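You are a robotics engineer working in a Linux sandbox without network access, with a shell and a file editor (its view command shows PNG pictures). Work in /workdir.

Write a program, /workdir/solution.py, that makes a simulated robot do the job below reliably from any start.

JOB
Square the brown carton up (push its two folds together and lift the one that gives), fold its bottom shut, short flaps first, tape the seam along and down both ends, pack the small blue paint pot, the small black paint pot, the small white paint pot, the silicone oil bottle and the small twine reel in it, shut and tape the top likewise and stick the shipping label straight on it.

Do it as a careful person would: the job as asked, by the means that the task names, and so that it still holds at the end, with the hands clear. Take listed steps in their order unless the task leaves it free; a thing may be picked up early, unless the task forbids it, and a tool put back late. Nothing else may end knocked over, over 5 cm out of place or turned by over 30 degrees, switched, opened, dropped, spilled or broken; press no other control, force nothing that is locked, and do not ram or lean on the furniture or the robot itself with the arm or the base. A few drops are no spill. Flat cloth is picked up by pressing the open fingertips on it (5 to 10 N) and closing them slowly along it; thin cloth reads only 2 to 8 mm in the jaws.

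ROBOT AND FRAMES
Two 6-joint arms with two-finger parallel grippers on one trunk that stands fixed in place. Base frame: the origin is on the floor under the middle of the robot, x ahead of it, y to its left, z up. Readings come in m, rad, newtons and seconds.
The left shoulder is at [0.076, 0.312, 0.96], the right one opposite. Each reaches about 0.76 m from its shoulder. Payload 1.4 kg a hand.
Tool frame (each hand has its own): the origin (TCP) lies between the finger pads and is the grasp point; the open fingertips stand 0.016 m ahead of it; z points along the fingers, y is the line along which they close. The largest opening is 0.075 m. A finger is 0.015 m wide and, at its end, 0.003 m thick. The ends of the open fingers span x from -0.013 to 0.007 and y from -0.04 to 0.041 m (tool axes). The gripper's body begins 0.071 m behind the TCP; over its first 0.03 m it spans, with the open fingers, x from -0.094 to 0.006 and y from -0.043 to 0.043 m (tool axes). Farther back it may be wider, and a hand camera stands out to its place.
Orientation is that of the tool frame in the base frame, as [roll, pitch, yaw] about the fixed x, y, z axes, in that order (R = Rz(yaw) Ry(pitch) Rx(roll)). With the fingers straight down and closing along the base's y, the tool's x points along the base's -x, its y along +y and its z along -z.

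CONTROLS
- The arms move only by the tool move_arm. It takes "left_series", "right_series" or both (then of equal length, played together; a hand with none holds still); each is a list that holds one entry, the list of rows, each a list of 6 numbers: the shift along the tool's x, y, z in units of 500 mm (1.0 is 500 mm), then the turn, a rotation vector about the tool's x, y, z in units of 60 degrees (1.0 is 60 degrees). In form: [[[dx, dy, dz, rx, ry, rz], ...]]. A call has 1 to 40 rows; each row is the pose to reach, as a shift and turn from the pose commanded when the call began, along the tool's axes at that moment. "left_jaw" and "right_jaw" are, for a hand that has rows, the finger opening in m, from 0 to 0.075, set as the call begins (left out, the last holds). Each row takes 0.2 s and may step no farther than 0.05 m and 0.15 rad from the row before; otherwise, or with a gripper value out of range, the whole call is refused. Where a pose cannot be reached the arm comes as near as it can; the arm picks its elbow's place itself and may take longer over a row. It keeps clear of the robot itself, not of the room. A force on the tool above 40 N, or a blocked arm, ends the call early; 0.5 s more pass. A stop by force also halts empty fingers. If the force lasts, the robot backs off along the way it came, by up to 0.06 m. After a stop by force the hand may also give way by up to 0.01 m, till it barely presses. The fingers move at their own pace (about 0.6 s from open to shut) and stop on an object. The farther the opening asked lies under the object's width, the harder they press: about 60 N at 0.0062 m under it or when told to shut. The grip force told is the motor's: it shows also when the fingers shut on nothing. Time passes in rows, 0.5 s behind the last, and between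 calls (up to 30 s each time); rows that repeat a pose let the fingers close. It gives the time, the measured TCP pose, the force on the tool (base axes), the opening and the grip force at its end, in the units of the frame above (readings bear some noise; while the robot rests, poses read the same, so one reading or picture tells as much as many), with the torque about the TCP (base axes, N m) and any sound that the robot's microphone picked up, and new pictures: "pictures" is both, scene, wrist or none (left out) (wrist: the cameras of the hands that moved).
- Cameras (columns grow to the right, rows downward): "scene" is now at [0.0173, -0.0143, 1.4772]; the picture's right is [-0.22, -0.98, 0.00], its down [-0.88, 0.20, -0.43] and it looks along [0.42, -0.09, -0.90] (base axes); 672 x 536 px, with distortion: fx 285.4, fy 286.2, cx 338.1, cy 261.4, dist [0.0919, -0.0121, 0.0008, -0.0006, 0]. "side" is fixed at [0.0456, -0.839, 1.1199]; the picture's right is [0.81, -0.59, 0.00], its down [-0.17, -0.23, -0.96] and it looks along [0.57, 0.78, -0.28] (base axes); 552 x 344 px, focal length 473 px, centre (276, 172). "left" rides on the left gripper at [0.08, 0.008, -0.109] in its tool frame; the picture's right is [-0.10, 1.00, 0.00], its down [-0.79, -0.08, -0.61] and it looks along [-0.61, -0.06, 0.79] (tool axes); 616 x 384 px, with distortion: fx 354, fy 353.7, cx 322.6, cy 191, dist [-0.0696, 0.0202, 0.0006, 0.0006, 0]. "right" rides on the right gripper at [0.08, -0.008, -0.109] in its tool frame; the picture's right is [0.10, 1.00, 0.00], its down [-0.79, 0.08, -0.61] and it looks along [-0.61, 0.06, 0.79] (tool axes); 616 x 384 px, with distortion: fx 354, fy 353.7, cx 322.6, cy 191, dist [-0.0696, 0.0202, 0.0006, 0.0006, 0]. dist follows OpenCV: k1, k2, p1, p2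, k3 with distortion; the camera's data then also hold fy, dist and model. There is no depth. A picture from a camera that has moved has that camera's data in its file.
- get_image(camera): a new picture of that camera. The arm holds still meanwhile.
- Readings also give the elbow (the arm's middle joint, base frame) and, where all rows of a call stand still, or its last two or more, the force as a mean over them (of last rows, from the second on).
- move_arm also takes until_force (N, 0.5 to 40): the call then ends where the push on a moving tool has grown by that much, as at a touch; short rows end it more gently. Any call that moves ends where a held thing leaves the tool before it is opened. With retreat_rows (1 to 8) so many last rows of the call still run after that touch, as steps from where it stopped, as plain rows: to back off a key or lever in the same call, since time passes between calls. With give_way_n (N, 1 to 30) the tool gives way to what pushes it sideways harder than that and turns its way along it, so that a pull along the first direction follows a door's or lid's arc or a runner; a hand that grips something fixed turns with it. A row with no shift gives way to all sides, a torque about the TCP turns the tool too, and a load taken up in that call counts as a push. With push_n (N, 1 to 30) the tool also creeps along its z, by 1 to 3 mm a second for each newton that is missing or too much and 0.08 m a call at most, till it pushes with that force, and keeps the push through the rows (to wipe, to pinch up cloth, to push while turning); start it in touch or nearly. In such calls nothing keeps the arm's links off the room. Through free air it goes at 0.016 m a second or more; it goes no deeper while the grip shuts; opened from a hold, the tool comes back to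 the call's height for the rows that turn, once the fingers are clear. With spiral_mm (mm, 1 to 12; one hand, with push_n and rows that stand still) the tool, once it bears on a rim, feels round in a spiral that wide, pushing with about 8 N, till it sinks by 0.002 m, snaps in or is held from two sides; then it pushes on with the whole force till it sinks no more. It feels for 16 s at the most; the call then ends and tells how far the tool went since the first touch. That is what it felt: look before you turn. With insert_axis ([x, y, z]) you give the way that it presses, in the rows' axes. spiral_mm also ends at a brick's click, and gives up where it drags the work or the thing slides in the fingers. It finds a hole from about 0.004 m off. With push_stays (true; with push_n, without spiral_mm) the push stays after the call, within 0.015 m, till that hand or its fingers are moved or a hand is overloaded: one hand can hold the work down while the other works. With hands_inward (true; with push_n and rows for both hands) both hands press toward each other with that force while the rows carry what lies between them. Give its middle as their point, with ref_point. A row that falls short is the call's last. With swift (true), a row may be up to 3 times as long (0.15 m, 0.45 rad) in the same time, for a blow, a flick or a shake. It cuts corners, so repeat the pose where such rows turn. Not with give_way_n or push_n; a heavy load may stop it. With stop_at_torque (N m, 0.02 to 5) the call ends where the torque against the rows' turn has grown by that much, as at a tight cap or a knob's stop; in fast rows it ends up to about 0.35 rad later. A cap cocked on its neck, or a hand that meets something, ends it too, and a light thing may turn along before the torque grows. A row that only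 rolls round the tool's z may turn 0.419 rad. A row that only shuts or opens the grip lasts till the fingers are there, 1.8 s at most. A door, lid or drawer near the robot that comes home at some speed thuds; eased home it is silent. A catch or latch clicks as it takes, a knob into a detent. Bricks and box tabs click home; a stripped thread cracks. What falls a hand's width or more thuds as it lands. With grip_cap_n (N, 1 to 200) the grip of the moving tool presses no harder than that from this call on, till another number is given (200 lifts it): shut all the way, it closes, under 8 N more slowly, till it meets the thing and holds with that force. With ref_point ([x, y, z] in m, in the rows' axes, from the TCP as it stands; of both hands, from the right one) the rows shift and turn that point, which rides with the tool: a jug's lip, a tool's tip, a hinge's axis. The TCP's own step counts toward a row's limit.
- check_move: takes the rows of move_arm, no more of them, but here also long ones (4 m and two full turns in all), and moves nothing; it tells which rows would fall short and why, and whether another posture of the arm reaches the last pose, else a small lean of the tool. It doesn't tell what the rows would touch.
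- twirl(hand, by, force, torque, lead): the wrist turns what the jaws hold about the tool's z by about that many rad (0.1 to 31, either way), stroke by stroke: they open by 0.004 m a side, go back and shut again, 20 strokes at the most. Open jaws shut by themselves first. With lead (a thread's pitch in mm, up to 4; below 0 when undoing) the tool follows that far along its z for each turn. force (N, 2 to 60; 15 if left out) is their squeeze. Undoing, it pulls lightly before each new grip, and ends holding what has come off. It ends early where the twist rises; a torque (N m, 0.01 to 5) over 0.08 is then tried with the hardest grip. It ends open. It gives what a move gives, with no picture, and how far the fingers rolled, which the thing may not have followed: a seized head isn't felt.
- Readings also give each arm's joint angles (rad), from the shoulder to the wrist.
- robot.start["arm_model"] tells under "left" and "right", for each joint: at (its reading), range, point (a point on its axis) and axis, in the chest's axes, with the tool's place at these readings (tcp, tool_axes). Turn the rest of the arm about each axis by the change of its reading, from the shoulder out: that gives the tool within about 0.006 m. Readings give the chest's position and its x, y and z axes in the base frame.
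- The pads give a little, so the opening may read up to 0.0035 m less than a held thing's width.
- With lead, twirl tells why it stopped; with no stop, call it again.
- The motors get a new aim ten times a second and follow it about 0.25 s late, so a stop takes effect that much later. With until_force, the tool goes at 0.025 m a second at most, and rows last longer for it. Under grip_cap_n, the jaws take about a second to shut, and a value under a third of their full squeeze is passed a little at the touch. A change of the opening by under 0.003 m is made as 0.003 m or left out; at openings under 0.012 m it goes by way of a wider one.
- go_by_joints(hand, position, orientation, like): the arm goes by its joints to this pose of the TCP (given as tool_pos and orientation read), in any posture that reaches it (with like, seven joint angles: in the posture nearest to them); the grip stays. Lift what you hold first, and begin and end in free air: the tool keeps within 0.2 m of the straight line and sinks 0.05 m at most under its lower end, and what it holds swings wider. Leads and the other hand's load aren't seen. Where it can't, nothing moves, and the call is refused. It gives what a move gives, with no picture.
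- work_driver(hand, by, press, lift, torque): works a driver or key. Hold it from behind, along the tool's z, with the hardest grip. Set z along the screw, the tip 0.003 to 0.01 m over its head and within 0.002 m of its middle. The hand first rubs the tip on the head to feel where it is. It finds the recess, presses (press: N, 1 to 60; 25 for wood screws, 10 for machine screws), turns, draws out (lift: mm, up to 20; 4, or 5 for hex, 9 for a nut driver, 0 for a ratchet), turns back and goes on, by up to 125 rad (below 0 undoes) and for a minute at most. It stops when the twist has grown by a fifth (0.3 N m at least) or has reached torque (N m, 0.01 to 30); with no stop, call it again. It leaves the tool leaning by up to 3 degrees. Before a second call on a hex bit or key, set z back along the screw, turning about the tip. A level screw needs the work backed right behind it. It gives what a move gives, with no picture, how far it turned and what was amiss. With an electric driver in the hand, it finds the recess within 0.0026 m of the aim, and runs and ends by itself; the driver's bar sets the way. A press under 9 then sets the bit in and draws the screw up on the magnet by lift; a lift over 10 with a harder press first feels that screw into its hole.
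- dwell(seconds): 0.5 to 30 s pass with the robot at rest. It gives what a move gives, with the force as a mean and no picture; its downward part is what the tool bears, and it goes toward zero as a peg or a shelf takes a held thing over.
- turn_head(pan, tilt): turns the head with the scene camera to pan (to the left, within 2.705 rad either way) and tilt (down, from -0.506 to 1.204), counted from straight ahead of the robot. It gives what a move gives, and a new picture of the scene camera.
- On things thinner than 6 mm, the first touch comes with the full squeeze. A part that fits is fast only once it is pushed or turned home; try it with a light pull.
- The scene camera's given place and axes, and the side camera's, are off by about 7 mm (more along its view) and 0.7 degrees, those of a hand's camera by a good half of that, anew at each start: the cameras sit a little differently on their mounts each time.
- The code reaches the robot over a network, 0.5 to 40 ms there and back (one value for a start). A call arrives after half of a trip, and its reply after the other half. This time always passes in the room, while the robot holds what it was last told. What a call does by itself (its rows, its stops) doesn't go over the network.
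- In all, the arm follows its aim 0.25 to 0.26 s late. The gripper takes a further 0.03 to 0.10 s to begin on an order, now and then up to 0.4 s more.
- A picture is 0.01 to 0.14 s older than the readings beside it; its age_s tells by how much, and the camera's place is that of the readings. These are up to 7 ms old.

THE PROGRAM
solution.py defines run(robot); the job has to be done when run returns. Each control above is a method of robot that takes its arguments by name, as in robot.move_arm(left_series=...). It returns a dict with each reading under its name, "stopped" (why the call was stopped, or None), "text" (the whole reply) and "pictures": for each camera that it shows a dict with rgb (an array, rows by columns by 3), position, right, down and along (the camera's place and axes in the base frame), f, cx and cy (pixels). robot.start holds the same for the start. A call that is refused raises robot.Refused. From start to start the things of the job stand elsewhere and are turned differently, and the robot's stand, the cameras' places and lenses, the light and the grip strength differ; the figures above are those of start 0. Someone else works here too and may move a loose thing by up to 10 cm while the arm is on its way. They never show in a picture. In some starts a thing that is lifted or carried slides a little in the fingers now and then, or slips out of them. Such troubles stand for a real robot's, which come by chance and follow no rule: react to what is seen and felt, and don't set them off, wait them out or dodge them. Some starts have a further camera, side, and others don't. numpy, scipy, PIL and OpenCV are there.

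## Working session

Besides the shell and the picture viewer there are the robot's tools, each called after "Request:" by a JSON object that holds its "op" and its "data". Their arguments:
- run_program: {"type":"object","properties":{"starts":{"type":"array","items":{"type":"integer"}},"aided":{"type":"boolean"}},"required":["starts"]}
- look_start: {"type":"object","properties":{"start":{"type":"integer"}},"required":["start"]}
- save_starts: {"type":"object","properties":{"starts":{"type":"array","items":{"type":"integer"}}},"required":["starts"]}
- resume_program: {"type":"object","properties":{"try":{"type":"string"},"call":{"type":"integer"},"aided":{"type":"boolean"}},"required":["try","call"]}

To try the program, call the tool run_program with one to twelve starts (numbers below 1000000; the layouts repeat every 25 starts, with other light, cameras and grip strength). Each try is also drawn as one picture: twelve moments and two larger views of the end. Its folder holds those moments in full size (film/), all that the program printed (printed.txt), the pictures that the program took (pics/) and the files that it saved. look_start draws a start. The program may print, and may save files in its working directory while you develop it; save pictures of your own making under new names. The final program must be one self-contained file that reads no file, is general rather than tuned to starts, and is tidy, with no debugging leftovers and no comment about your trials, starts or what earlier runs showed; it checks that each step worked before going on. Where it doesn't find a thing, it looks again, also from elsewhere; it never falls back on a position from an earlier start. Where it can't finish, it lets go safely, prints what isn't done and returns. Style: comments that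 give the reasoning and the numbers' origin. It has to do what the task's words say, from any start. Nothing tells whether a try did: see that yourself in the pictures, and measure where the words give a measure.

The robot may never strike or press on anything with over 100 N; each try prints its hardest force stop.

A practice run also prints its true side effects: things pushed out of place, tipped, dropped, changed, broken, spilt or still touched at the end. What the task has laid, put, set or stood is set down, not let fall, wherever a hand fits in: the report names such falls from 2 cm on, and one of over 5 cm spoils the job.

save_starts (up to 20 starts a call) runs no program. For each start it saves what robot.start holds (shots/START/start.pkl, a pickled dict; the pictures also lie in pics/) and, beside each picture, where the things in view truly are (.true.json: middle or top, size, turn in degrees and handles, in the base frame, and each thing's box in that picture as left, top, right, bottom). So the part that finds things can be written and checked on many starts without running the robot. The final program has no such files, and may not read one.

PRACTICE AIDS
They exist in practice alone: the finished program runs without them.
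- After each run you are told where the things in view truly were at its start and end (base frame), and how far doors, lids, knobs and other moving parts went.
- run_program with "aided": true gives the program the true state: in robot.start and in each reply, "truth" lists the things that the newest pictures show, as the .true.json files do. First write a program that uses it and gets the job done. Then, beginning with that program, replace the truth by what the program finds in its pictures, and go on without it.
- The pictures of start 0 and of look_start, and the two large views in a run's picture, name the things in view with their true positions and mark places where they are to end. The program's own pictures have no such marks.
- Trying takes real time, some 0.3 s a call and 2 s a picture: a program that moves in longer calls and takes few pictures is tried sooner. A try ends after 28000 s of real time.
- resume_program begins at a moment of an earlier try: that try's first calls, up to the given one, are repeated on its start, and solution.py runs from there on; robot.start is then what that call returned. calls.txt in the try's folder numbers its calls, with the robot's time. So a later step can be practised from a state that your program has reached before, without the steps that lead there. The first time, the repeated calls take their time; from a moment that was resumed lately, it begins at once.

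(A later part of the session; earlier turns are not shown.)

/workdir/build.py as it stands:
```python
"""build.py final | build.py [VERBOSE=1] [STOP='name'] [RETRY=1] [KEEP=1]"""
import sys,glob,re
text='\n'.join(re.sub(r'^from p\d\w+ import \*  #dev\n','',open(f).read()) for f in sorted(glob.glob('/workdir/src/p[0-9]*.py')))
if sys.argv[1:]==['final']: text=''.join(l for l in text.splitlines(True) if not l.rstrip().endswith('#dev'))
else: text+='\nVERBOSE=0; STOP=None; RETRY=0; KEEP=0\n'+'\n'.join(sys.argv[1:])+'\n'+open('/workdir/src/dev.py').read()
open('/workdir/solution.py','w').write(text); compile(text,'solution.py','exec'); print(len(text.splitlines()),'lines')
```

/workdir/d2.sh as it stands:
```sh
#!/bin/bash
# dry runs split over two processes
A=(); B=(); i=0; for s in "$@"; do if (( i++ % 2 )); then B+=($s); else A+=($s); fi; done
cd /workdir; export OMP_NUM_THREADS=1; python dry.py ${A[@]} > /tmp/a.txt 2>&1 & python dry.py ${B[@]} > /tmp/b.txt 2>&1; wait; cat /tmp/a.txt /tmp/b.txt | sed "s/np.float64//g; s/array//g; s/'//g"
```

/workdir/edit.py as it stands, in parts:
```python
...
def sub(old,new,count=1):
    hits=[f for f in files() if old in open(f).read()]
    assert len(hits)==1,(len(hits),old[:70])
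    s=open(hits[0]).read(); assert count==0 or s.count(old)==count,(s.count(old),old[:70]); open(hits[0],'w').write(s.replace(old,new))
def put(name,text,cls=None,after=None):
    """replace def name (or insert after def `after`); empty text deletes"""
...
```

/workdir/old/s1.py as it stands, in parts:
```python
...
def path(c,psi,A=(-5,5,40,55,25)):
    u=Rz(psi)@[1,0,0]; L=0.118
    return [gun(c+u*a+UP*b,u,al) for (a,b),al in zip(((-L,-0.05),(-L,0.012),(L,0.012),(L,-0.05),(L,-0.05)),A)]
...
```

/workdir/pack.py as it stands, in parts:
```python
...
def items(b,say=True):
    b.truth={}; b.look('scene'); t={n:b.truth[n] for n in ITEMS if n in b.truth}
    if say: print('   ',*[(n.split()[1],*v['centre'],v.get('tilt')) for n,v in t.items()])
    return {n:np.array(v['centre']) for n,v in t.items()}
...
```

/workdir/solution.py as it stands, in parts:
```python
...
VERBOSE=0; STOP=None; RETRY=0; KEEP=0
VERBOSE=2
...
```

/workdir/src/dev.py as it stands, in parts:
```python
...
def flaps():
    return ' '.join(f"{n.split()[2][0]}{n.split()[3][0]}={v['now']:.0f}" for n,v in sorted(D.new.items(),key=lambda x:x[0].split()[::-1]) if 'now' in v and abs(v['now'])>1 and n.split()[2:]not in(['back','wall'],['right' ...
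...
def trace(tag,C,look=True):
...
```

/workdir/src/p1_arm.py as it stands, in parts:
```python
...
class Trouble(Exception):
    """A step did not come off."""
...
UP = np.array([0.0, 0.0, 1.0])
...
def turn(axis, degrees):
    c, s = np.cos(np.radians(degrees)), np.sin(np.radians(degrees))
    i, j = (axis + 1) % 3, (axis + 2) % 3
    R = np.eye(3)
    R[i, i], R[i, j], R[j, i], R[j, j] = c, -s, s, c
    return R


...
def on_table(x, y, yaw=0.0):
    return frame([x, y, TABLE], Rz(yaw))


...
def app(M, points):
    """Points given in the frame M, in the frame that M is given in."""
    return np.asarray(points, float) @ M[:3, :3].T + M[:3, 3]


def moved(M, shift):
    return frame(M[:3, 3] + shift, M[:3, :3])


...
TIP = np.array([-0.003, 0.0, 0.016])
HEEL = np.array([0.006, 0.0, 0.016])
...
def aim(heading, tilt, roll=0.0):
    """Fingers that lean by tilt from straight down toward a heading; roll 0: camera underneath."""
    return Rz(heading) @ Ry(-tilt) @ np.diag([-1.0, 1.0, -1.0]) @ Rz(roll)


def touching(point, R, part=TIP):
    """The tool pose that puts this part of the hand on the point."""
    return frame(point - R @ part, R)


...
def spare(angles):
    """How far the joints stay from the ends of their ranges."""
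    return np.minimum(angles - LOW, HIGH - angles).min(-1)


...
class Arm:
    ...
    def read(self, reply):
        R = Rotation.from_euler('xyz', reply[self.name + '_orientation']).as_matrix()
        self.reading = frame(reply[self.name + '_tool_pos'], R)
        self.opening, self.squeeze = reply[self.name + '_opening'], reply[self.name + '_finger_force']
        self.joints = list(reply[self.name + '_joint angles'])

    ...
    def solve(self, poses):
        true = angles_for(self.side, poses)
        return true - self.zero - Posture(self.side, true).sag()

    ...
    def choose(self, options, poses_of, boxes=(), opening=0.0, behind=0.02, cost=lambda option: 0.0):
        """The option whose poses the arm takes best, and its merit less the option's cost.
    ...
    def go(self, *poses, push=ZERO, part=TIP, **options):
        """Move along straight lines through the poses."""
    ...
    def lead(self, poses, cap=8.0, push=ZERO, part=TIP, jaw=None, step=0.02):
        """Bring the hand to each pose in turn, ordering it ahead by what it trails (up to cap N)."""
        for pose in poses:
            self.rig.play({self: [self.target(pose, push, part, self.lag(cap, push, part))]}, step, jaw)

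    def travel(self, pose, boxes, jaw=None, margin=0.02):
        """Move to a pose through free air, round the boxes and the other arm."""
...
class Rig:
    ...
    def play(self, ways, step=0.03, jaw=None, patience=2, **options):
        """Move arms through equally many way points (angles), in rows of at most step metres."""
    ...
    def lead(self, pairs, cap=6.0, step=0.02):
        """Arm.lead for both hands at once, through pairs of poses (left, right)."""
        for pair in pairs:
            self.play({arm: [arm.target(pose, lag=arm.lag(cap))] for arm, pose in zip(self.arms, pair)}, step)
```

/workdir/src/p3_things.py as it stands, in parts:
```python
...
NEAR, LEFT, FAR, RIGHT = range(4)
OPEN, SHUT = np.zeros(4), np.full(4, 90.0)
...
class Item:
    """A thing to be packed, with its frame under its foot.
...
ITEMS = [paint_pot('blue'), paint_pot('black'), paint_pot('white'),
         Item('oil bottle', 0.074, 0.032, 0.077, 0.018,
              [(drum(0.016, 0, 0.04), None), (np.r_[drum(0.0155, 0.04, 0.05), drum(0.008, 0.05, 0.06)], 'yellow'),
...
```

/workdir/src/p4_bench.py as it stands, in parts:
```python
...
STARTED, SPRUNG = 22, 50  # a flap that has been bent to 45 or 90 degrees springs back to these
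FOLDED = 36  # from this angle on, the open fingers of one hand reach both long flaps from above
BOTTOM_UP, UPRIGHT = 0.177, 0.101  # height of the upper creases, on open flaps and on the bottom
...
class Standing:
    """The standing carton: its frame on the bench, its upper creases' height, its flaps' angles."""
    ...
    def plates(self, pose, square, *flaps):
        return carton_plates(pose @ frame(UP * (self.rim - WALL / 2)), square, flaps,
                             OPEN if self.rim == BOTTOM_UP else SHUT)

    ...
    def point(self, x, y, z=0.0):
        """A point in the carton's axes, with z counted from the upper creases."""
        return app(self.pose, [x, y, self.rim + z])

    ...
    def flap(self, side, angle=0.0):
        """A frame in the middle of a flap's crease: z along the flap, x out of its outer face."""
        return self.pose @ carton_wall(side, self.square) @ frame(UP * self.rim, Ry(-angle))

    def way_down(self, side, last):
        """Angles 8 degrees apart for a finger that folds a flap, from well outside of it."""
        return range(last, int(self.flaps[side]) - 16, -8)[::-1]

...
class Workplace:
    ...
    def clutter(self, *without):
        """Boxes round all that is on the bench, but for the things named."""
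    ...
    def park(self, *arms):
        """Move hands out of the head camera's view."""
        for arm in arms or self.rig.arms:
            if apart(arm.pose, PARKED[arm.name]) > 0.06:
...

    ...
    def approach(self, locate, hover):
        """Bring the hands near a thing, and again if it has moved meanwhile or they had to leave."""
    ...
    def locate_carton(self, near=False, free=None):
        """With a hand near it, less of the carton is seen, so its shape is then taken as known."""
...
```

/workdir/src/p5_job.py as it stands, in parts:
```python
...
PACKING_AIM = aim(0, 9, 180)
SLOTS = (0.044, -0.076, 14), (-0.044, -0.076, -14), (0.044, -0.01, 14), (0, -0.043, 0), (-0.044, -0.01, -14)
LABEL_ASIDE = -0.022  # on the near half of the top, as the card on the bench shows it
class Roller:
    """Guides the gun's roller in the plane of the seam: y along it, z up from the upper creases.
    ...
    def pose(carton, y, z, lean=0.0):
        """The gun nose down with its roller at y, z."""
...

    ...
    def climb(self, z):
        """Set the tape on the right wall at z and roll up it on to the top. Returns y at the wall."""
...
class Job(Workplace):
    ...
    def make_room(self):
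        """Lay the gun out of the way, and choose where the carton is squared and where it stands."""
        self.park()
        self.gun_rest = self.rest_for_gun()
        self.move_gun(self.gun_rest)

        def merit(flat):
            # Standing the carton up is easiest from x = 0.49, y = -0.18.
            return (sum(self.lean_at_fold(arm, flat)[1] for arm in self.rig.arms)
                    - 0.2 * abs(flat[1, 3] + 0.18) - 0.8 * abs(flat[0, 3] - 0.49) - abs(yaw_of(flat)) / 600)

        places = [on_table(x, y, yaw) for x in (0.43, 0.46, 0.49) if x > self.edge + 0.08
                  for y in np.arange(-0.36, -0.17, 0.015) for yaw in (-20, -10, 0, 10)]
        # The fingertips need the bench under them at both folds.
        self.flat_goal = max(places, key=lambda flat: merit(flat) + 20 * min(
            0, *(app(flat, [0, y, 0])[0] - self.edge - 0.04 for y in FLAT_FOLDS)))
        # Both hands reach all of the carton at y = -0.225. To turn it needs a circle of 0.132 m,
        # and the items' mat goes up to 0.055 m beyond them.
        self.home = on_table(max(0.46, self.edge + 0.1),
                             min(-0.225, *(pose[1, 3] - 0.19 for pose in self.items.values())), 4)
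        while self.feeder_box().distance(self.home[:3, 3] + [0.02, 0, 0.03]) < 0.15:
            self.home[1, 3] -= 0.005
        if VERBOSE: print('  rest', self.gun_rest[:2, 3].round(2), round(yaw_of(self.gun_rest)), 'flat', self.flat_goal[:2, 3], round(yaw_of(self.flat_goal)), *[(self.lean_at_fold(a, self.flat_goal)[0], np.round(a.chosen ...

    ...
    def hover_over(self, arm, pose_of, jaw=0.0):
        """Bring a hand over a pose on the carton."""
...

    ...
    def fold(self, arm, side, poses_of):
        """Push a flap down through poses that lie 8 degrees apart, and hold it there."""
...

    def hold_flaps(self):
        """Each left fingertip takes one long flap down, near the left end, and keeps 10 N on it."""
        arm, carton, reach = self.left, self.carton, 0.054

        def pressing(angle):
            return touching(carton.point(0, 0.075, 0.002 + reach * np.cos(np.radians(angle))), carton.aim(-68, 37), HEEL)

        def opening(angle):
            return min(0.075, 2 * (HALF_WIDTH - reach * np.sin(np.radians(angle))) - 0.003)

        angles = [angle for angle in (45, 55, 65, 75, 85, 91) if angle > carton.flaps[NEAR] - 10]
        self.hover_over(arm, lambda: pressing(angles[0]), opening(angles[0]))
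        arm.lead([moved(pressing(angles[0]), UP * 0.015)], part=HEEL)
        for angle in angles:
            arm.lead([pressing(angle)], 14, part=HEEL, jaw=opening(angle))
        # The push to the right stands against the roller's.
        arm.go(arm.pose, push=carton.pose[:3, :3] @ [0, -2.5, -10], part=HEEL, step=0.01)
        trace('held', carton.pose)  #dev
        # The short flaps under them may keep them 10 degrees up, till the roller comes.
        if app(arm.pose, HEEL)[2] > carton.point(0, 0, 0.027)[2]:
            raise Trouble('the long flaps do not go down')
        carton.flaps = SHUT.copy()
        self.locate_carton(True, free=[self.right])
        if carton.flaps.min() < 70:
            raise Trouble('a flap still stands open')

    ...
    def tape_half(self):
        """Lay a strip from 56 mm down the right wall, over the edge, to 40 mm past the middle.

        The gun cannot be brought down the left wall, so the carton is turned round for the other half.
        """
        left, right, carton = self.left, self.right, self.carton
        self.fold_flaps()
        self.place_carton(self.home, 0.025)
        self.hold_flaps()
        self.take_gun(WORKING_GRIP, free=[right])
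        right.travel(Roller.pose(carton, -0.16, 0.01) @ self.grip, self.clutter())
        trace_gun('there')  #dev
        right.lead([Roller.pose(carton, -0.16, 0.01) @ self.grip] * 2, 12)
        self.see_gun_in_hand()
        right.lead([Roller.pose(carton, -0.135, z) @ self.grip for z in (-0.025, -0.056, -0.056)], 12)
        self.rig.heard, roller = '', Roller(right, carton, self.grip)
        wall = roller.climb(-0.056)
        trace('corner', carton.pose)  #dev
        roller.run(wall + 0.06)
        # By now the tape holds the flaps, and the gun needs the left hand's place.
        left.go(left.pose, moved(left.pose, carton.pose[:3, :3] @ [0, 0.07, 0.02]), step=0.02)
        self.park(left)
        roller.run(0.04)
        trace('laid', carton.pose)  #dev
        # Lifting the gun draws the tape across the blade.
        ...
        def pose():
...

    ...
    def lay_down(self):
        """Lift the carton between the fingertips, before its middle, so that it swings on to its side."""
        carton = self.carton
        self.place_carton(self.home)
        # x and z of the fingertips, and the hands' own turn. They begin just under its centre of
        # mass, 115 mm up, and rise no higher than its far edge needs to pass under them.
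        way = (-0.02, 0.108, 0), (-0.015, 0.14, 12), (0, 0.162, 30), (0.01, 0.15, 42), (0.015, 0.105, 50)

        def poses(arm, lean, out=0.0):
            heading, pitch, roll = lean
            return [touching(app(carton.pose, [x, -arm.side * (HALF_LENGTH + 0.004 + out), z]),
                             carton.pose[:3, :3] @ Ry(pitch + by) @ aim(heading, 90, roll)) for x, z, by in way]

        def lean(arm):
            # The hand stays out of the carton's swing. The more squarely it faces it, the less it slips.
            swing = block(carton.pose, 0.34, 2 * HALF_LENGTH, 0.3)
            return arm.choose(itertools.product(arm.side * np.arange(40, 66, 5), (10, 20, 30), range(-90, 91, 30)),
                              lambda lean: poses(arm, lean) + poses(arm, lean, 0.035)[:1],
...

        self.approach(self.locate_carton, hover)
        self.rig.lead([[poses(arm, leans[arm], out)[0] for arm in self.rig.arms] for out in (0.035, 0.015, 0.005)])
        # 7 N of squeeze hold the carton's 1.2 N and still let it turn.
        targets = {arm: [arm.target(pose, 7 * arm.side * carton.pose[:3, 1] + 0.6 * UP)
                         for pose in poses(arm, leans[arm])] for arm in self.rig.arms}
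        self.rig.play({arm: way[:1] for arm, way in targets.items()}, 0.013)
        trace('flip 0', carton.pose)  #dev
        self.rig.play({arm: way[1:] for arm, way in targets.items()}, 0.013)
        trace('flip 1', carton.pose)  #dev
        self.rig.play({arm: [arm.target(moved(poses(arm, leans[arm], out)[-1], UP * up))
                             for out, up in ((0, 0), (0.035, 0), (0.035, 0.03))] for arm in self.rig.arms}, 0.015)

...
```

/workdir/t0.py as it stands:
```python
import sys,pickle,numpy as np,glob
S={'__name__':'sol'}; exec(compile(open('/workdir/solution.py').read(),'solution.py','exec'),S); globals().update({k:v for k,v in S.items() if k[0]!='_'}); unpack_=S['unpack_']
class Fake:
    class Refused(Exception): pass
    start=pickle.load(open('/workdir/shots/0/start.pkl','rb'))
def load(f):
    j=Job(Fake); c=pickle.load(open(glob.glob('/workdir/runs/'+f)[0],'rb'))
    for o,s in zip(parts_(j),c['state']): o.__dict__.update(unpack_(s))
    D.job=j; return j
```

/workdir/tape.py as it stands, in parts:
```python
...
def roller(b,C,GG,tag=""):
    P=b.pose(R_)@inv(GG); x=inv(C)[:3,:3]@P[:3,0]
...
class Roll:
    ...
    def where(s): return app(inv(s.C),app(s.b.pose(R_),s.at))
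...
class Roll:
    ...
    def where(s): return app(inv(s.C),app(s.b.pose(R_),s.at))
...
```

```bash
cd /workdir; cat > /tmp/t.py <<'E'
exec(open('t0.py').read())
j=load('105_start32/ck0358.pkl'); a=j.left; a.zero*=0
opts=list(itertools.product(range(-120,-19,5),range(10,42,3),range(-180,180,5)))
Rs=np.array([aim(*o) for o in opts])
for rim in (0.177,0.101):
  for x,y in ((0.46,-0.225),(0.47,-0.25),(0.478,-0.284),(0.49,-0.3)):
    c=Standing(on_table(x,y,0),rim,90)
    P=np.tile(np.eye(4),(len(opts),1,1)); P[:,:3,:3]=Rs; P[:,:3,3]=c.point(0,0.08,0.002)-Rs@TIP
    q=a.solve(P); P[:,2,3]+=0.05; s=np.minimum(spare(q),spare(a.solve(P)))
    skew=np.degrees(np.arctan(Rs[:,1,1]/Rs[:,0,1])); inc=np.degrees(np.arcsin(abs(Rs[:,2,1]))); t=np.array(opts)[:,1]
    print(rim,x,y)
    for ms in (10,20,30):
        for mt in (31,37):
            ok=(s>0.05)&(abs(skew)<=ms)&(t<=mt)
            if ok.any(): k=np.where(ok,inc,99).argmin(); print('   ',ms,mt,opts[k],'inc',round(inc[k]),'skew',round(skew[k]),q[k].round(2))
E
python /tmp/t.py
```

```text
0.177 0.46 -0.225
    10 37 (-65, 37, 25) inc 15 skew 5 [ 0.83  0.87  0.87  0.77  1.39 -0.69]
    20 31 (-80, 31, -150) inc 15 skew -16 [0.68 0.9  0.89 0.91 1.22 1.97]
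    20 37 (-90, 37, -160) inc 12 skew -16 [0.63 0.93 0.91 0.87 1.06 1.97]
    30 31 (-80, 31, -150) inc 15 skew -16 [0.68 0.9  0.89 0.91 1.22 1.97]
    30 37 (-90, 37, -160) inc 12 skew -16 [0.63 0.93 0.91 0.87 1.06 1.97]
0.177 0.47 -0.25
    20 37 (-80, 37, -145) inc 20 skew -19 [0.68 0.97 0.84 0.8  1.16 1.92]
    30 31 (-55, 31, -120) inc 26 skew -21 [0.76 0.91 0.86 0.82 1.47 1.93]
    30 37 (-80, 37, -145) inc 20 skew -19 [0.68 0.97 0.84 0.8  1.16 1.92]
0.177 0.478 -0.284
    20 37 (-55, 37, -120) inc 31 skew -19 [0.79 0.96 0.83 0.69 1.47 1.96]
    30 37 (-55, 37, -120) inc 31 skew -19 [0.79 0.96 0.83 0.69 1.47 1.96]
0.177 0.49 -0.3
0.101 0.46 -0.225
    10 31 (-70, 31, 20) inc 10 skew 3 [ 0.82  1.04  0.79  0.79  1.37 -0.7 ]
    10 37 (-85, 37, 0) inc 0 skew 5 [ 0.75  1.06  0.79  0.77  1.16 -0.62]
    20 31 (-65, 31, 15) inc 8 skew 12 [ 0.83  1.05  0.79  0.77  1.41 -0.53]
    20 37 (-85, 37, 0) inc 0 skew 5 [ 0.75  1.06  0.79  0.77  1.16 -0.62]
    30 31 (-60, 31, 10) inc 5 skew 21 [ 0.83  1.05  0.78  0.76  1.46 -0.36]
    30 37 (-85, 37, 0) inc 0 skew 5 [ 0.75  1.06  0.79  0.77  1.16 -0.62]
0.101 0.47 -0.25
    10 37 (-70, 37, 15) inc 9 skew 8 [ 0.82  1.08  0.77  0.67  1.33 -0.59]
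    20 31 (-85, 31, -155) inc 13 skew -17 [0.69 1.13 0.76 0.83 1.19 1.99]
    20 37 (-65, 37, 10) inc 6 skew 17 [ 0.83  1.07  0.78  0.65  1.39 -0.42]
    30 31 (-85, 31, -155) inc 13 skew -17 [0.69 1.13 0.76 0.83 1.19 1.99]
    30 37 (-60, 37, 5) inc 3 skew 26 [ 0.83  1.07  0.79  0.63  1.44 -0.26]
0.101 0.478 -0.284
    20 37 (-75, 37, -140) inc 23 skew -19 [0.73 1.14 0.81 0.61 1.23 1.96]
    30 31 (-55, 31, -120) inc 26 skew -21 [0.8  1.13 0.75 0.71 1.49 1.96]
    30 37 (-75, 37, -140) inc 23 skew -19 [0.73 1.14 0.81 0.61 1.23 1.96]
0.101 0.49 -0.3
    20 37 (-60, 37, -125) inc 30 skew -19 [0.78 1.16 0.76 0.57 1.41 1.97]
    30 37 (-60, 37, -125) inc 30 skew -19 [0.78 1.16 0.76 0.57 1.41 1.97]
```

```bash
cd /workdir; cat dry.py | head -70; ls shots | tr '\n' ' '
```

```text
"""dry run on the 25 layouts: ideal arms, things are where they are expected"""
import sys,pickle,os,traceback; sys.path.insert(0,'/workdir/src')
import numpy as np,lay
L=pickle.load(open('/workdir/layouts.pkl','rb')); src=open('/workdir/solution.py').read(); S={'__name__':'sol'}; exec(compile(src,'solution.py','exec'),S); globals().update({k:v for k,v in S.items() if k[0]!='_'})
S['check']=S['check_held']=S['trace']=lambda *a,**k:None
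class Fake:
    class Refused(Exception): pass
    def __init__(s,n): s.start=pickle.load(open(f'/workdir/shots/{n}/start.pkl','rb'))
def send(self,rows,jaw,options):
    for arm,Q in rows.items():
        tools=Posture(arm.side,Q).tools; arm.sent=tools[-1]; q=arm.ordered; arm.reading=Posture(arm.side,q).tools[0]
        if jaw is not None: arm.opening=jaw
        Q=angles_for(arm.side,tools); Q=Q-arm.__dict__.get("ahead",0); fr=[f for f in traceback.extract_stack() if f.filename=='solution.py']; where=[f'{f.name}:{f.lineno}' for f in fr if f.name not in('play','go','lead','travel','grip')][-1]
        skip=('carton','handle','gun',*ITEMS) if 'gun' in where else ('carton',*([cur[0]] if cur[0] else []))
        c=arm.room(Q,job.clutter(*skip),arm.opening,behind=0).min(); o=arm.room(Q,[],arm.opening,arm.other.balls()).min()
        if job.carton and any(f.name in('travel','pack') for f in fr) and not any(f.name=='wring' for f in fr):
            cc=arm.room(Q,job.carton.plates(job.carton.pose,job.carton.square,*job.carton.flaps),arm.opening).min()
            if cc<0.008: warn.setdefault(where+' carton',[]).append(round(cc*1000))
        if c<0.005: warn.setdefault(where+' room',[]).append(round(c*1000))
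        elif o<-0.0: warn.setdefault(where+' other',[]).append(round(o*1000))
Rig.send=send
_target=Arm.target
def target(self,pose,push=ZERO,part=TIP,lag=0.0):
    q=_target(self,pose,push,part,lag); a=np.degrees(np.linalg.norm(turn_between(pose,self.posture(q-lag-self.give(self.solve(pose)[0].clip(LOW,HIGH),push,part)).tools[0])))
    self.ahead=self.give(self.solve(pose)[0].clip(LOW,HIGH),push,part)
    if a>8:
        where=[f'{f.name}:{f.lineno}' for f in traceback.extract_stack() if f.filename=='solution.py' and f.name not in('play','go','lead','travel','grip','<listcomp>','<dictcomp>')][-1]; warn.setdefault(where+' lean',[]).append(-round(a))
    return q
Arm.target=target; Arm.lag=lambda s,*a:np.zeros(6); Arm.angles=property(lambda s:s.ordered-s.give(s.ordered))
def grip(self,jaw,force=None):
    f=traceback.extract_stack()[-2].name; self.squeeze=3; self.opening=jaw or (0.021 if 'gun' in f else cur[0].held if cur[0] else 0.007 if 'crease' in f else 0.003); return self.opening
Arm.grip=grip
Workplace.track=lambda self,what,model,pose,turns=(0,),shape=(),*a,**k:Sighting([None],pose,np.array(shape,float),ZERO,1,1)
Workplace.see_gun_in_hand=lambda s:None; Workplace.feel_gun=lambda s:None
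def climb(self,z):
    for zz in (z,-0.02,0.0155): self.move(-0.119,zz,np.array([0,4.,0]))
    self.move(-0.1,0.0155,-6*UP); return -0.119
Roller.climb=climb
def move(self,y,z,push=ZERO):
    pose=self.pose(self.carton,y,z,np.interp(y,[-0.11,-0.05,0.04],[0,2,15]))@self.grip; self.arm.target(pose,self.carton.pose[:3,:3]@push,self.part); self.arm.go(pose)
Roller.move=move
Standing.raised_flaps=lambda s,p:s.flaps
cur=[None]; ONLY=os.environ.get('ONLY','').split(',') if os.environ.get('ONLY') else None
def which(self):
    if self.carton.rim==BOTTOM_UP: self.park(); self.look_at_end(); self.lying=self.carton.pose@frame([0.03,0,0]); self.carton=None; self.square=90.0
    else: self.look_at_end()
Workplace.see_which_way_up=which; Job.check_tape=lambda s:s.look_at_end()
Workplace.locate_item=lambda s,item,*a,**k:s.items[item]
_take=Job.take_item
def take_item(self,arm,item,*a):
    r=_take(self,arm,item,*a); m=(p.draw([drum(item.width/2+0.003,0,item.height,self.items[item][:3,3])])>0)&(p.draw([drum(0.024,0,i.height,M[:3,3]) for i,M in self.items.items() if i is not item])==0)
    if apart(self.items[item],first[item])<0.01: p.layers['mat'][m]=1; p.layers['bench'][m]=0
    return r
Job.take_item=take_item
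for n in map(int,sys.argv[1:]):
    o=L[n]; job=Job(Fake(n)); warn={}; p=Picture.__new__(Picture); p.__dict__.update(o['pic'].__dict__); p.layers={}; p.layers['bench']=np.maximum(p.layer('bench'),((p.draw([a for a,_ in flat_carton(o['flat'])])>0)|p.hidden).astype(np.float32)); p.layer('mat'); p.hidden=p.hidden&False; job.eye.scene=lambda *a:p; job.eye.take=lambda *a:p
    job.edge=o['edge']; job.lying=o['flat']; job.feeder=o['feeder']; job.items=dict(zip(ITEMS,[o['items'][k] for k in (0,1,2,4,3)]))
    job.gun=job.gun_home=frame([job.edge+0.14,min(a[:,1].min() for a,_ in flat_carton(job.lying))-0.14,0.769],Rz(-6))
    first=dict(job.items); print('#',n,end=' ')
    if os.path.exists('/workdir/dryhook.py'): exec(open('/workdir/dryhook.py').read())
    for name,step in job.steps()[1:]:
        cur[0]=next((i for i in ITEMS if name.endswith(i.name)),None)
        if ONLY and name=='square the carton up': job.carton=Standing(job.home.copy(),UPRIGHT if 'over' not in ONLY else BOTTOM_UP,90.0); job.carton.flaps+=90*('over' in ONLY)
        if ONLY and 'label' in name: job.carton.flaps=SHUT.copy(); job.items={}
        if ONLY and not any(w in name for w in ONLY+['make room']): continue
        try: step()
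        except Trouble as e: print('  FAILED',name,e,[f'{f.name}:{f.lineno}' for f in traceback.extract_tb(e.__traceback__)][1:]); break
    print('   ',{k:min(v) for k,v in warn.items()})
0 1 10 11 12 13 14 15 16 17 18 19 2 20 21 22 23 24 3 4 5 6 7 8 9 
```

```bash
cd /workdir; cat > /tmp/t.py <<'E'
exec(open('t0.py').read())
sys.path.insert(0,'src'); import lay
L=pickle.load(open('layouts.pkl','rb'))
for n in range(25):
    o=L[n]; it=np.array([M[:2,3] for M in o['items']]); print(n,'edge',round(o['edge'],2),'flat',o['flat'][:2,3].round(2),'items y',it[:,1].min().round(3),it[:,1].max().round(2),'x',it[:,0].min().round(2),it[:,0].max().round(2),'feeder',o['feeder'][:2,3].round(2),'home y',min(-0.225,it[:,1].min()-0.19).round(3))
E
python /tmp/t.py
```

```text
Traceback (most recent call last):
  File "/tmp/t.py", line 5, in <module>
    o=L[n]; it=np.array([M[:2,3] for M in o['items']]); print(n,'edge',round(o['edge'],2),'flat',o['flat'][:2,3].round(2),'items y',it[:,1].min().round(3),it[:,1].max().round(2),'x',it[:,0].min().round(2),it[:,0].max().round(2),'feeder',o['feeder'][:2,3].round(2),'home y',min(-0.225,it[:,1].min()-0.19).round(3))
                                                                                                                                                                                                                                                                                 ^^^^^^^^^^^^^^^^^^^^^^^^^^^^^^^^^^^^
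AttributeError: 'float' object has no attribute 'round'
```

```bash
cd /workdir; sed -i 's/min(-0.225,it\[:,1\].min()-0.19).round(3)/round(min(-0.225,it[:,1].min()-0.19),3)/' /tmp/t.py; python /tmp/t.py
```

```text
0 edge 0.33 flat [ 0.5  -0.13] items y 0.1 0.25 x 0.41 0.51 feeder [0.62 0.03] home y -0.225
1 edge 0.33 flat [ 0.47 -0.13] items y 0.078 0.23 x 0.38 0.49 feeder [0.64 0.11] home y -0.225
2 edge 0.35 flat [ 0.5  -0.29] items y -0.073 0.08 x 0.41 0.5 feeder [ 0.67 -0.07] home y -0.263
3 edge 0.23 flat [ 0.37 -0.21] items y -0.04 0.11 x 0.32 0.43 feeder [ 0.53 -0.01] home y -0.23
4 edge 0.28 flat [ 0.46 -0.19] items y 0.034 0.18 x 0.38 0.49 feeder [0.59 0.09] home y -0.225
5 edge 0.3 flat [ 0.44 -0.27] items y 0.064 0.22 x 0.36 0.45 feeder [0.63 0.05] home y -0.225
6 edge 0.23 flat [ 0.41 -0.09] items y 0.102 0.26 x 0.35 0.44 feeder [0.55 0.13] home y -0.225
7 edge 0.3 flat [ 0.47 -0.22] items y 0.062 0.21 x 0.35 0.46 feeder [0.62 0.01] home y -0.225
8 edge 0.24 flat [ 0.45 -0.09] items y 0.085 0.17 x 0.3 0.45 feeder [0.57 0.17] home y -0.225
9 edge 0.27 flat [ 0.49 -0.25] items y -0.038 0.12 x 0.41 0.5 feeder [ 0.59 -0.03] home y -0.228
10 edge 0.24 flat [ 0.44 -0.1 ] items y 0.117 0.27 x 0.33 0.41 feeder [0.55 0.19] home y -0.225
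11 edge 0.29 flat [ 0.44 -0.22] items y -0.017 0.06 x 0.35 0.51 feeder [0.63 0.07] home y -0.225
12 edge 0.29 flat [ 0.48 -0.17] items y 0.022 0.11 x 0.35 0.51 feeder [0.61 0.15] home y -0.225
13 edge 0.23 flat [ 0.41 -0.15] items y 0.087 0.24 x 0.36 0.45 feeder [0.57 0.13] home y -0.225
14 edge 0.34 flat [ 0.51 -0.2 ] items y 0.077 0.22 x 0.42 0.54 feeder [0.69 0.08] home y -0.225
15 edge 0.28 flat [ 0.48 -0.12] items y 0.095 0.25 x 0.35 0.45 feeder [0.59 0.14] home y -0.225
16 edge 0.23 flat [ 0.45 -0.09] items y 0.096 0.25 x 0.32 0.42 feeder [0.54 0.11] home y -0.225
17 edge 0.37 flat [ 0.52 -0.23] items y -0.011 0.14 x 0.43 0.52 feeder [0.66 0.01] home y -0.225
18 edge 0.34 flat [ 0.51 -0.14] items y 0.017 0.17 x 0.43 0.51 feeder [0.65 0.09] home y -0.225
19 edge 0.25 flat [ 0.45 -0.28] items y -0.103 0.05 x 0.31 0.4 feeder [ 0.57 -0.02] home y -0.293
20 edge 0.23 flat [ 0.47 -0.22] items y -0.021 0.13 x 0.31 0.41 feeder [0.52 0.01] home y -0.225
21 edge 0.28 flat [ 0.48 -0.1 ] items y 0.167 0.32 x 0.35 0.46 feeder [0.6  0.17] home y -0.225
22 edge 0.33 flat [ 0.51 -0.07] items y 0.089 0.24 x 0.43 0.51 feeder [0.63 0.14] home y -0.225
23 edge 0.34 flat [ 0.52 -0.17] items y 0.017 0.17 x 0.43 0.51 feeder [0.65 0.09] home y -0.225
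24 edge 0.35 flat [ 0.52 -0.17] items y 0.017 0.17 x 0.43 0.51 feeder [0.66 0.08] home y -0.225
```

```bash
cd /workdir; for r in 105_start32 105_start30 105_start26 105_start27; do echo $r; grep -h "^   end\|^(1 .*(1 .*(1\|heard [0-9]* [0-9]*$" runs/$r/out.txt | sed 's/  */ /g; s/\[ /[/g' | cut -c1-250; done
```

```text
105_start32
(1 0 -124 -58) (1 0 -128 -60) (1 0 -128 -60) (1 -4 -128 -57) (1 -2 -127 -42r) (1 3 -127 -28) (1 3 -127 -17r) (1 3 -127 -12) (0 4 -126 -8) (0 8 -128 16) (0 -2 -121 22) (0 -1 -105 25) (0 1 -100 27) (-1 0 -101 16r) (-1 3 -101 19) 309 corner l [8. 61. 18
 heard 10 1
 end 182 [-0.02 -0.107 0.12 ] [0.028 -0.107 0.172] [0.004 -0.107 0.146]
(1 -4 -125 -59) (1 -2 -128 -59) (1 -3 -128 -60) (1 0 -128 -50r) (1 4 -128 -37) (1 3 -128 -26) (1 3 -128 -18r) (1 2 -127 -14) (1 2 -127 -8) (0 1 -124 -4) (0 4 -126 16) (0 -2 -124 27) (0 -1 -104 26) (-1 -2 -102 15r) (-1 2 -102 18) 425 corner l [1. 63. 
 heard 11 1
 end 160 [-0.02 -0.107 0.016] [0.08 -0.107 0.172] [0.004 -0.107 0.148]
 end 187 [-0.068 -0.107 0.052] [0.096 -0.107 0.164] [0.068 -0.107 0.076]
 end 180 [-0.016 -0.107 0. ] [0.028 -0.107 0.056] [0.006 -0.107 0.028]
(1 -1 -126 -57) (1 0 -127 -58r) (1 0 -127 -58) (1 -2 -127 -50) (1 3 -128 -38) (1 2 -127 -27) (1 2 -127 -18) (1 1 -127 -12) (1 1 -127 -7) (0 0 -123 -6) (0 3 -125 13) (0 0 -124 22) (0 1 -106 28) (0 0 -103 26) (-1 -1 -101 15) (-1 2 -99 17) 815 corner l 
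 heard 1 1
 end 180 [-0.02 -0.107 0.004] [0.024 -0.107 0.06 ] [0.002 -0.107 0.032]
(1 -1 -125 -58r) (1 1 -127 -57) (1 1 -127 -57) (1 0 -127 -50) heard 893 snap, rip
(1 0 -127 -40r) (1 1 -127 -29r) (1 0 -127 -18r) (1 1 -126 -13) (1 2 -126 -7) (0 0 -123 -6) (0 4 -124 14) (0 1 -124 24) (0 3 -105 28) (0 0 -99 28) (-1 -1 -97 16r) (-1 2 -97 18) 904 corner l [12. 63. 113.] o44 F[2. -1. 7.] r [27. -128. 304.] o22 F[0. -
 heard 13 2
 end 311 [-0.02 -0.107 0.004] [0.028 -0.107 0.096] [0.004 -0.107 0.052]
(1 1 -126 -55) (1 3 -128 -56r) (1 3 -128 -55) (1 -3 -129 -52) heard 985 snap, rip
(1 -5 -128 -42r) (1 -1 -128 -29r) (1 1 -128 -17r) (1 2 -128 -12) (1 2 -127 -6) (0 0 -125 -6) (0 3 -126 13) (0 1 -124 23) (0 2 -105 28) (-1 -3 -104 15r) (-1 2 -104 17) 995 corner l [0. 62. 113.] o44 F[2. -0. 9.] r [25. -136. 303.] o22 F[-0. -2. 4.]
 heard 13 2
 end 289 [-0.02 -0.107 0. ] [0.024 -0.107 0.096] [0. -0.107 0.048]
105_start30
(1 0 -122 -57) (1 0 -125 -58) (1 -1 -125 -58) (1 -4 -125 -53) (1 -3 -124 -40r) (1 1 -123 -26r) (1 3 -123 -17) (1 3 -123 -12r) (0 4 -122 -5) (0 3 -123 13) (0 0 -119 25) (0 4 -100 31) (-1 -2 -97 17r) (-1 0 -98 19) 351 corner l [8. 62. 187.] o44 F[2. 0.
 heard 12 1
 end 162 [-0.08 -0.107 0.084] [0.02 -0.107 0.172] [-0.004 -0.107 0.148]
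(1 -2 -119 -56) (1 1 -122 -58) (1 1 -122 -57) (1 -3 -122 -52) (1 -3 -121 -41r) (1 1 -120 -27r) (1 3 -120 -15r) (1 3 -119 -12) (0 3 -118 -8) (0 3 -117 12) (0 1 -116 23) (0 0 -98 26) (0 0 -92 26) (-1 -4 -91 15r) (-1 -1 -92 17) 442 corner l [3. 65. 187.
 heard 12 1
 end 167 [-0.08 -0.107 0.056] [0.02 -0.107 0.172] [0. -0.107 0.148]
 end 167 [-0.08 -0.107 0.068] [0.02 -0.107 0.172] [0. -0.107 0.148]
 end 164 [-0.08 -0.107 0.076] [0.02 -0.107 0.172] [0. -0.107 0.148]
 end 161 [-0.08 -0.107 0.068] [0.02 -0.107 0.172] [0. -0.107 0.148]
 end 164 [-0.08 -0.107 0.064] [0.02 -0.107 0.172] [-0.004 -0.107 0.148]
 end 161 [-0.08 -0.107 0.068] [0.024 -0.107 0.172] [0. -0.107 0.148]
 end 171 [-0.028 -0.107 0.12 ] [0.02 -0.107 0.172] [-0.004 -0.107 0.148]
 end 179 [-0.08 -0.107 0.064] [0.024 -0.107 0.172] [0. -0.107 0.144]
105_start26
(1 -6 -122 -64) (1 -4 -125 -63) (1 -4 -125 -63) (1 4 -125 -44r) (1 4 -125 -35) (1 3 -125 -28) (1 2 -125 -19) (1 1 -124 -13r) (1 1 -124 -7) (0 6 -121 -1) (0 4 -122 13) (0 0 -121 23) (0 0 -100 27) (-1 1 -103 16r) (-1 6 -104 18) 316 corner l [9. 61. 190
 heard 10 1
 end 182 [-0.024 -0.107 0.12 ] [0.024 -0.107 0.172] [0. -0.107 0.146]
(1 -8 -123 -66) (1 -5 -126 -65) (1 -3 -127 -63) (1 8 -127 -45r) (1 6 -127 -35) (1 3 -127 -28) (1 0 -127 -21) (1 0 -126 -14r) (1 1 -126 -7) (0 9 -123 2) (0 1 -124 11) (0 1 -123 26) (0 4 -104 32) (-1 -2 -105 16r) (-1 2 -106 18) 406 corner l [2. 62. 189
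 heard 9 1
 end 182 [-0.076 -0.107 0.056] [0.024 -0.107 0.172] [0. -0.107 0.146]
 end 178 [-0.024 -0.107 0. ] [0.024 -0.107 0.056] [0.002 -0.107 0.028]
105_start27
(1 -4 -119 -59) (1 -4 -85 -55) (1 -1 -50 -53) Could not tape the first half of the bottom seam: the roller does not meet the wall.
(1 -7 -119 -62) (1 -3 -115 -58) (1 1 -115 -55r) (1 1 -115 -47) (1 1 -115 -37) (1 1 -115 -28) (1 2 -115 -18) (1 2 -115 -14) (1 5 -112 -3) (0 8 -105 6) (0 -8 -108 2) (0 -1 -116 21) (0 6 -98 33) (0 -1 -84 26) (-1 -10 -80 9) heard 446 snap, rip
 heard 10 2
 end 74 [-0.02 -0.107 0.116] [0.028 -0.107 0.136] [0.004 -0.107 0.124]
(1 -3 -119 -59) (1 -3 -122 -57) (1 -3 -122 -57) (1 -1 -122 -49r) (1 0 -121 -39r) (1 1 -121 -27) (1 1 -121 -15r) (1 2 -121 -12) (0 2 -118 -9) (0 5 -120 13) (0 0 -115 25) (0 3 -101 33) (0 -1 -92 27) (-1 -10 -88 9r) (-1 -5 -90 10) 518 corner l [2. 64. 1
 heard 12 1
 end 180 [-0.016 -0.107 0.116] [0.028 -0.107 0.172] [0.006 -0.107 0.144]
(1 0 -119 -41) (1 -14 -84 -47r) (1 -14 -46 -49) Could not tape the second half of the bottom seam: the roller does not meet the wall.
(1 -1 -118 -45) (1 -9 -82 -44r) (1 -11 -47 -47r) Could not tape the second half of the bottom seam: the roller does not meet the wall.
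(1 1 -123 -41) (1 -15 -81 -47r) (1 -13 -41 -48) Could not tape the second half of the bottom seam: the roller does not meet the wall.
(1 0 -121 -42) (1 -1 -122 -39r) (1 -2 -123 -41r) (1 -11 -123 -46) (1 -13 -122 -38r) (1 -9 -121 -24) (1 -6 -120 -12r) (0 -5 -118 -9) (0 -2 -121 20) (0 -2 -120 34) (0 0 -101 41) (0 -2 -93 39) (-1 -13 -88 17) (-1 -15 -88 12r) 831 corner l [-6. 62. 190.]
 heard 5 1
 end 168 [-0.02 -0.107 0.12 ] [0.024 -0.107 0.172] [0.002 -0.107 0.146]
```

```bash
cd /workdir; cat > /tmp/e.py <<'E'
from edit import *
put('hold_flaps','''
    def hold_far_flap(self):
        """The right fingertips take it down near the right end, clear of the near flap's way."""
        arm, carton = self.right, self.carton

        def poses(lean):
            return [touching(app(carton.flap(FAR, angle), [0, -0.06, 0.048]), carton.aim(*lean))
                    for angle in (*carton.way_down(FAR, 88), 92, 92)]

        lean = arm.choose(itertools.product((50, 60, 70, 80), (25, 30, 35), (-90, -60, -30, 0)),
                          lambda lean: [moved(poses(lean)[0], UP * 0.035), poses(lean)[-1]],
                          [carton.plates(carton.pose, 90, 70, 90, 90, 90)[1]], cost=lambda lean: lean[1] / 1000)[0]
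        if VERBOSE: print('   far lean', lean, np.round(arm.chosen, 3))  #dev
        self.hover_over(arm, lambda: poses(lean)[0])
        self.fold(arm, FAR, lambda: poses(lean))

    def hold_flaps(self):
        """Each left fingertip keeps one long flap down near the left end, with 10 N between them.

        Sprung flaps lie too far apart to be caught at once, so the right hand holds the far one first.
        """
        arm, carton, opening = self.left, self.carton, 0.044

        def poses():
            # Leaning less, the hand would not reach; from 50 degrees on the fingertips lose their hold.
            return [touching(app(carton.flap(NEAR, angle), [0, -0.072, 0.055]), carton.aim(-68, 37),
                             HEEL - [0, opening / 2, 0]) for angle in (*carton.way_down(NEAR, 88), 92, 92)]

        if carton.flaps[FAR] < 70:
            self.hold_far_flap()
        self.approach(lambda near: self.locate_carton(near, [arm]) if near else carton.pose,
                      lambda: arm.travel(moved(poses()[0], UP * 0.035), self.clutter(), opening, 0.015))
        arm.lead([moved(poses()[0], UP * 0.012), *poses()], 12, part=HEEL)
        # The push to the right stands against the roller's.
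        arm.go(arm.pose, push=carton.pose[:3, :3] @ [0, -2.5, -10], part=HEEL, step=0.01)
        trace(f'held {np.degrees(np.arccos(-arm.pose[2, 2])):.0f}', carton.pose)  #dev
        # The short flaps under them may keep them 10 degrees up, till the roller comes.
        if app(arm.pose, HEEL)[2] > carton.point(0, 0, 0.027)[2]:
            raise Trouble('the long flaps do not go down')
        carton.flaps = SHUT.copy()
        self.park(self.right)
        self.locate_carton(True, free=[self.right])
        if carton.flaps.min() < 70:
            raise Trouble('a flap still stands open')
''','Job')
sub("FOLDED = 36  # from this angle on, the open fingers of one hand reach both long flaps from above","FOLDED = 33  # from this angle on, a fingertip takes a long flap down without sliding the carton")
sub('''        right.lead([Roller.pose(carton, -0.135, z) @ self.grip for z in (-0.025, -0.056, -0.056)], 12)''','''        # The wall is 101 mm high, and the top's strip has to begin on bare card, above the bottom's.
        start = -0.05 if carton.rim == BOTTOM_UP else -0.045
        right.lead([Roller.pose(carton, -0.135, z) @ self.grip for z in (-0.025, start, start)], 12)''')
sub("wall = roller.climb(-0.056)","wall = roller.climb(start)")
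sub("Lay a strip from 56 mm down the right wall","Lay a strip from halfway down the right wall")
sub('''        self.home = on_table(max(0.46, self.edge + 0.1),
                             min(-0.225, *(pose[1, 3] - 0.19 for pose in self.items.values())), 4)
''','''        y = min(-0.225, *(pose[1, 3] - 0.19 for pose in self.items.values()))
        # Farther to the right it has to stand nearer, for the left hand's reach.
        self.home = on_table(max(np.interp(y, [-0.29, -0.225], [0.41, 0.455]), self.edge + 0.092), y, 4)
''')
sub('''        # x and z of the fingertips, and the hands' own turn. They begin just under its centre of
        # mass, 115 mm up, and rise no higher than its far edge needs to pass under them.
        way = (-0.02, 0.108, 0), (-0.015, 0.14, 12), (0, 0.162, 30), (0.01, 0.15, 42), (0.015, 0.105, 50)
''','''        # x and z of the fingertips, and the hands' own turn. They begin just under its centre of
        # mass, 115 mm up, and rise no higher than its far edge needs to pass under them. Then they
        # set that edge down and trip the carton over it, should it not have swung far enough.
        way = ((-0.03, 0.108, 0), (-0.03, 0.14, 12), (-0.03, 0.166, 32), (-0.03, 0.138, 42), (0.025, 0.135, 50),
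               (0.04, 0.108, 50))
''')
sub('''        self.rig.play({arm: way[1:] for arm, way in targets.items()}, 0.013)
''','''        for k in range(1, 5) if VERBOSE > 1 else (): self.rig.play({arm: way[k:k + 1] for arm, way in targets.items()}, 0.013); trace('flip', carton.pose)  #dev
        if VERBOSE > 1: targets = {arm: way[4:] for arm, way in targets.items()}  #dev
        self.rig.play({arm: way[1:] for arm, way in targets.items()}, 0.013)
''')
sub("Item('oil bottle', 0.074, 0.032, 0.077, 0.018,","Item('oil bottle', 0.074, 0.032, 0.054, 0.031,")
sub("(0, -0.043, 0), (-0.044, -0.01, -14)","(-0.01, -0.041, 0), (-0.045, -0.006, -14)")
E
PYTHONPATH=. python /tmp/e.py; python build.py VERBOSE=1; time ./d2.sh 0 2 19 17 | cut -c1-700
```

```text
2513 lines
# 0   rest [ 0.28 -0.75] 15 flat [ 0.46 -0.18] 0 ((-75, 42, -90), ([1.039, 0.023])) ((62, 45, 90), ([0.439, 0.022])) home [ 0.455 -0.225]
   leans (-75, 42, -90) 0.0 [1.039 0.023] 62 45 90 [0.439 0.022]
   tilt 46 [0.171 0.027]
   way 1 (-10, 90, (0.01)) [0.51  0.018]
   way 3 (20, -90, (-0.02)) [0.313 0.018]
   way 2 (50, 90, -0.08) [0.218 0.151]
   far lean (50, 25, -30) [0.211 0.011]
  FAILED tape the first half of the bottom seam the roller has run off the top [tape_half:1987, run:1539]
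    {}
# 19   rest [ 0.22 -0.77] 0 flat [ 0.49  -0.285] 0 ((-45, 42, 90), ([0.586, 0.018])) ((44, 38, 90), ([0.153, 0.015])) home [ 0.41  -0.293]
   leans (-45, 42, 90) -0.05 [0.586 0.018] 44 38 90 [0.153 0.015]
   tilt 54 [0.117 0.023]
   way 1 (-10, 90, (0.01)) [0.405 0.018]
   way 3 (10, -90, (-0.03)) [0.282 0.015]
   way 2 (45, 90, -0.08) [0.148 0.141]
   far lean (60, 25, -30) [0.146 0.014]
  FAILED tape the first half of the bottom seam the roller has run off the top [tape_half:1987, run:1539]
    {push_folds:1658 room: 1}
# 2   rest [ 0.3  -0.77] 5 flat [ 0.46 -0.24] 10 ((-45, 42, 90), ([0.774, 0.02 ])) ((35, 45, 90), ([0.5  , 0.025])) home [ 0.445 -0.263]
   leans (-45, 42, 90) -0.05 [0.774 0.02 ] 35 45 90 [0.5   0.025]
   tilt 46 [0.227 0.044]
   way 1 (-10, 90, (0.01)) [0.365 0.018]
   way 3 (10, -90, (-0.03)) [0.152 0.015]
   way 2 (50, 90, -0.08) [0.132 0.146]
   far lean (60, 25, -30) [0.131 0.014]
  FAILED tape the first half of the bottom seam the roller has run off the top [tape_half:1987, run:1539]
    {push_folds:1658 room: -3}
# 17   rest [ 0.32 -0.77] 5 flat [ 0.49  -0.255] -10 ((-60, 42, -90), ([0.529, 0.018])) ((62, 45, 90), ([0.398, 0.016])) home [ 0.466 -0.225]
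   leans (-60, 42, -90) -0.02 [0.529 0.018] 62 45 90 [0.398 0.016]
   tilt 46 [0.204 0.042]
   way 1 (-10, 90, (0.01)) [0.389 0.018]
   way 3 (20, -90, (-0.02)) [0.322 0.018]
   way 2 (50, 90, -0.08) [0.211 0.151]
   far lean (60, 25, -30) [0.13  0.014]
  FAILED tape the first half of the bottom seam the roller has run off the top [tape_half:1987, run:1539]
    {push_folds:1658 room: 4}
real	0m18.997s
user	0m34.101s
sys	0m0.727s
```

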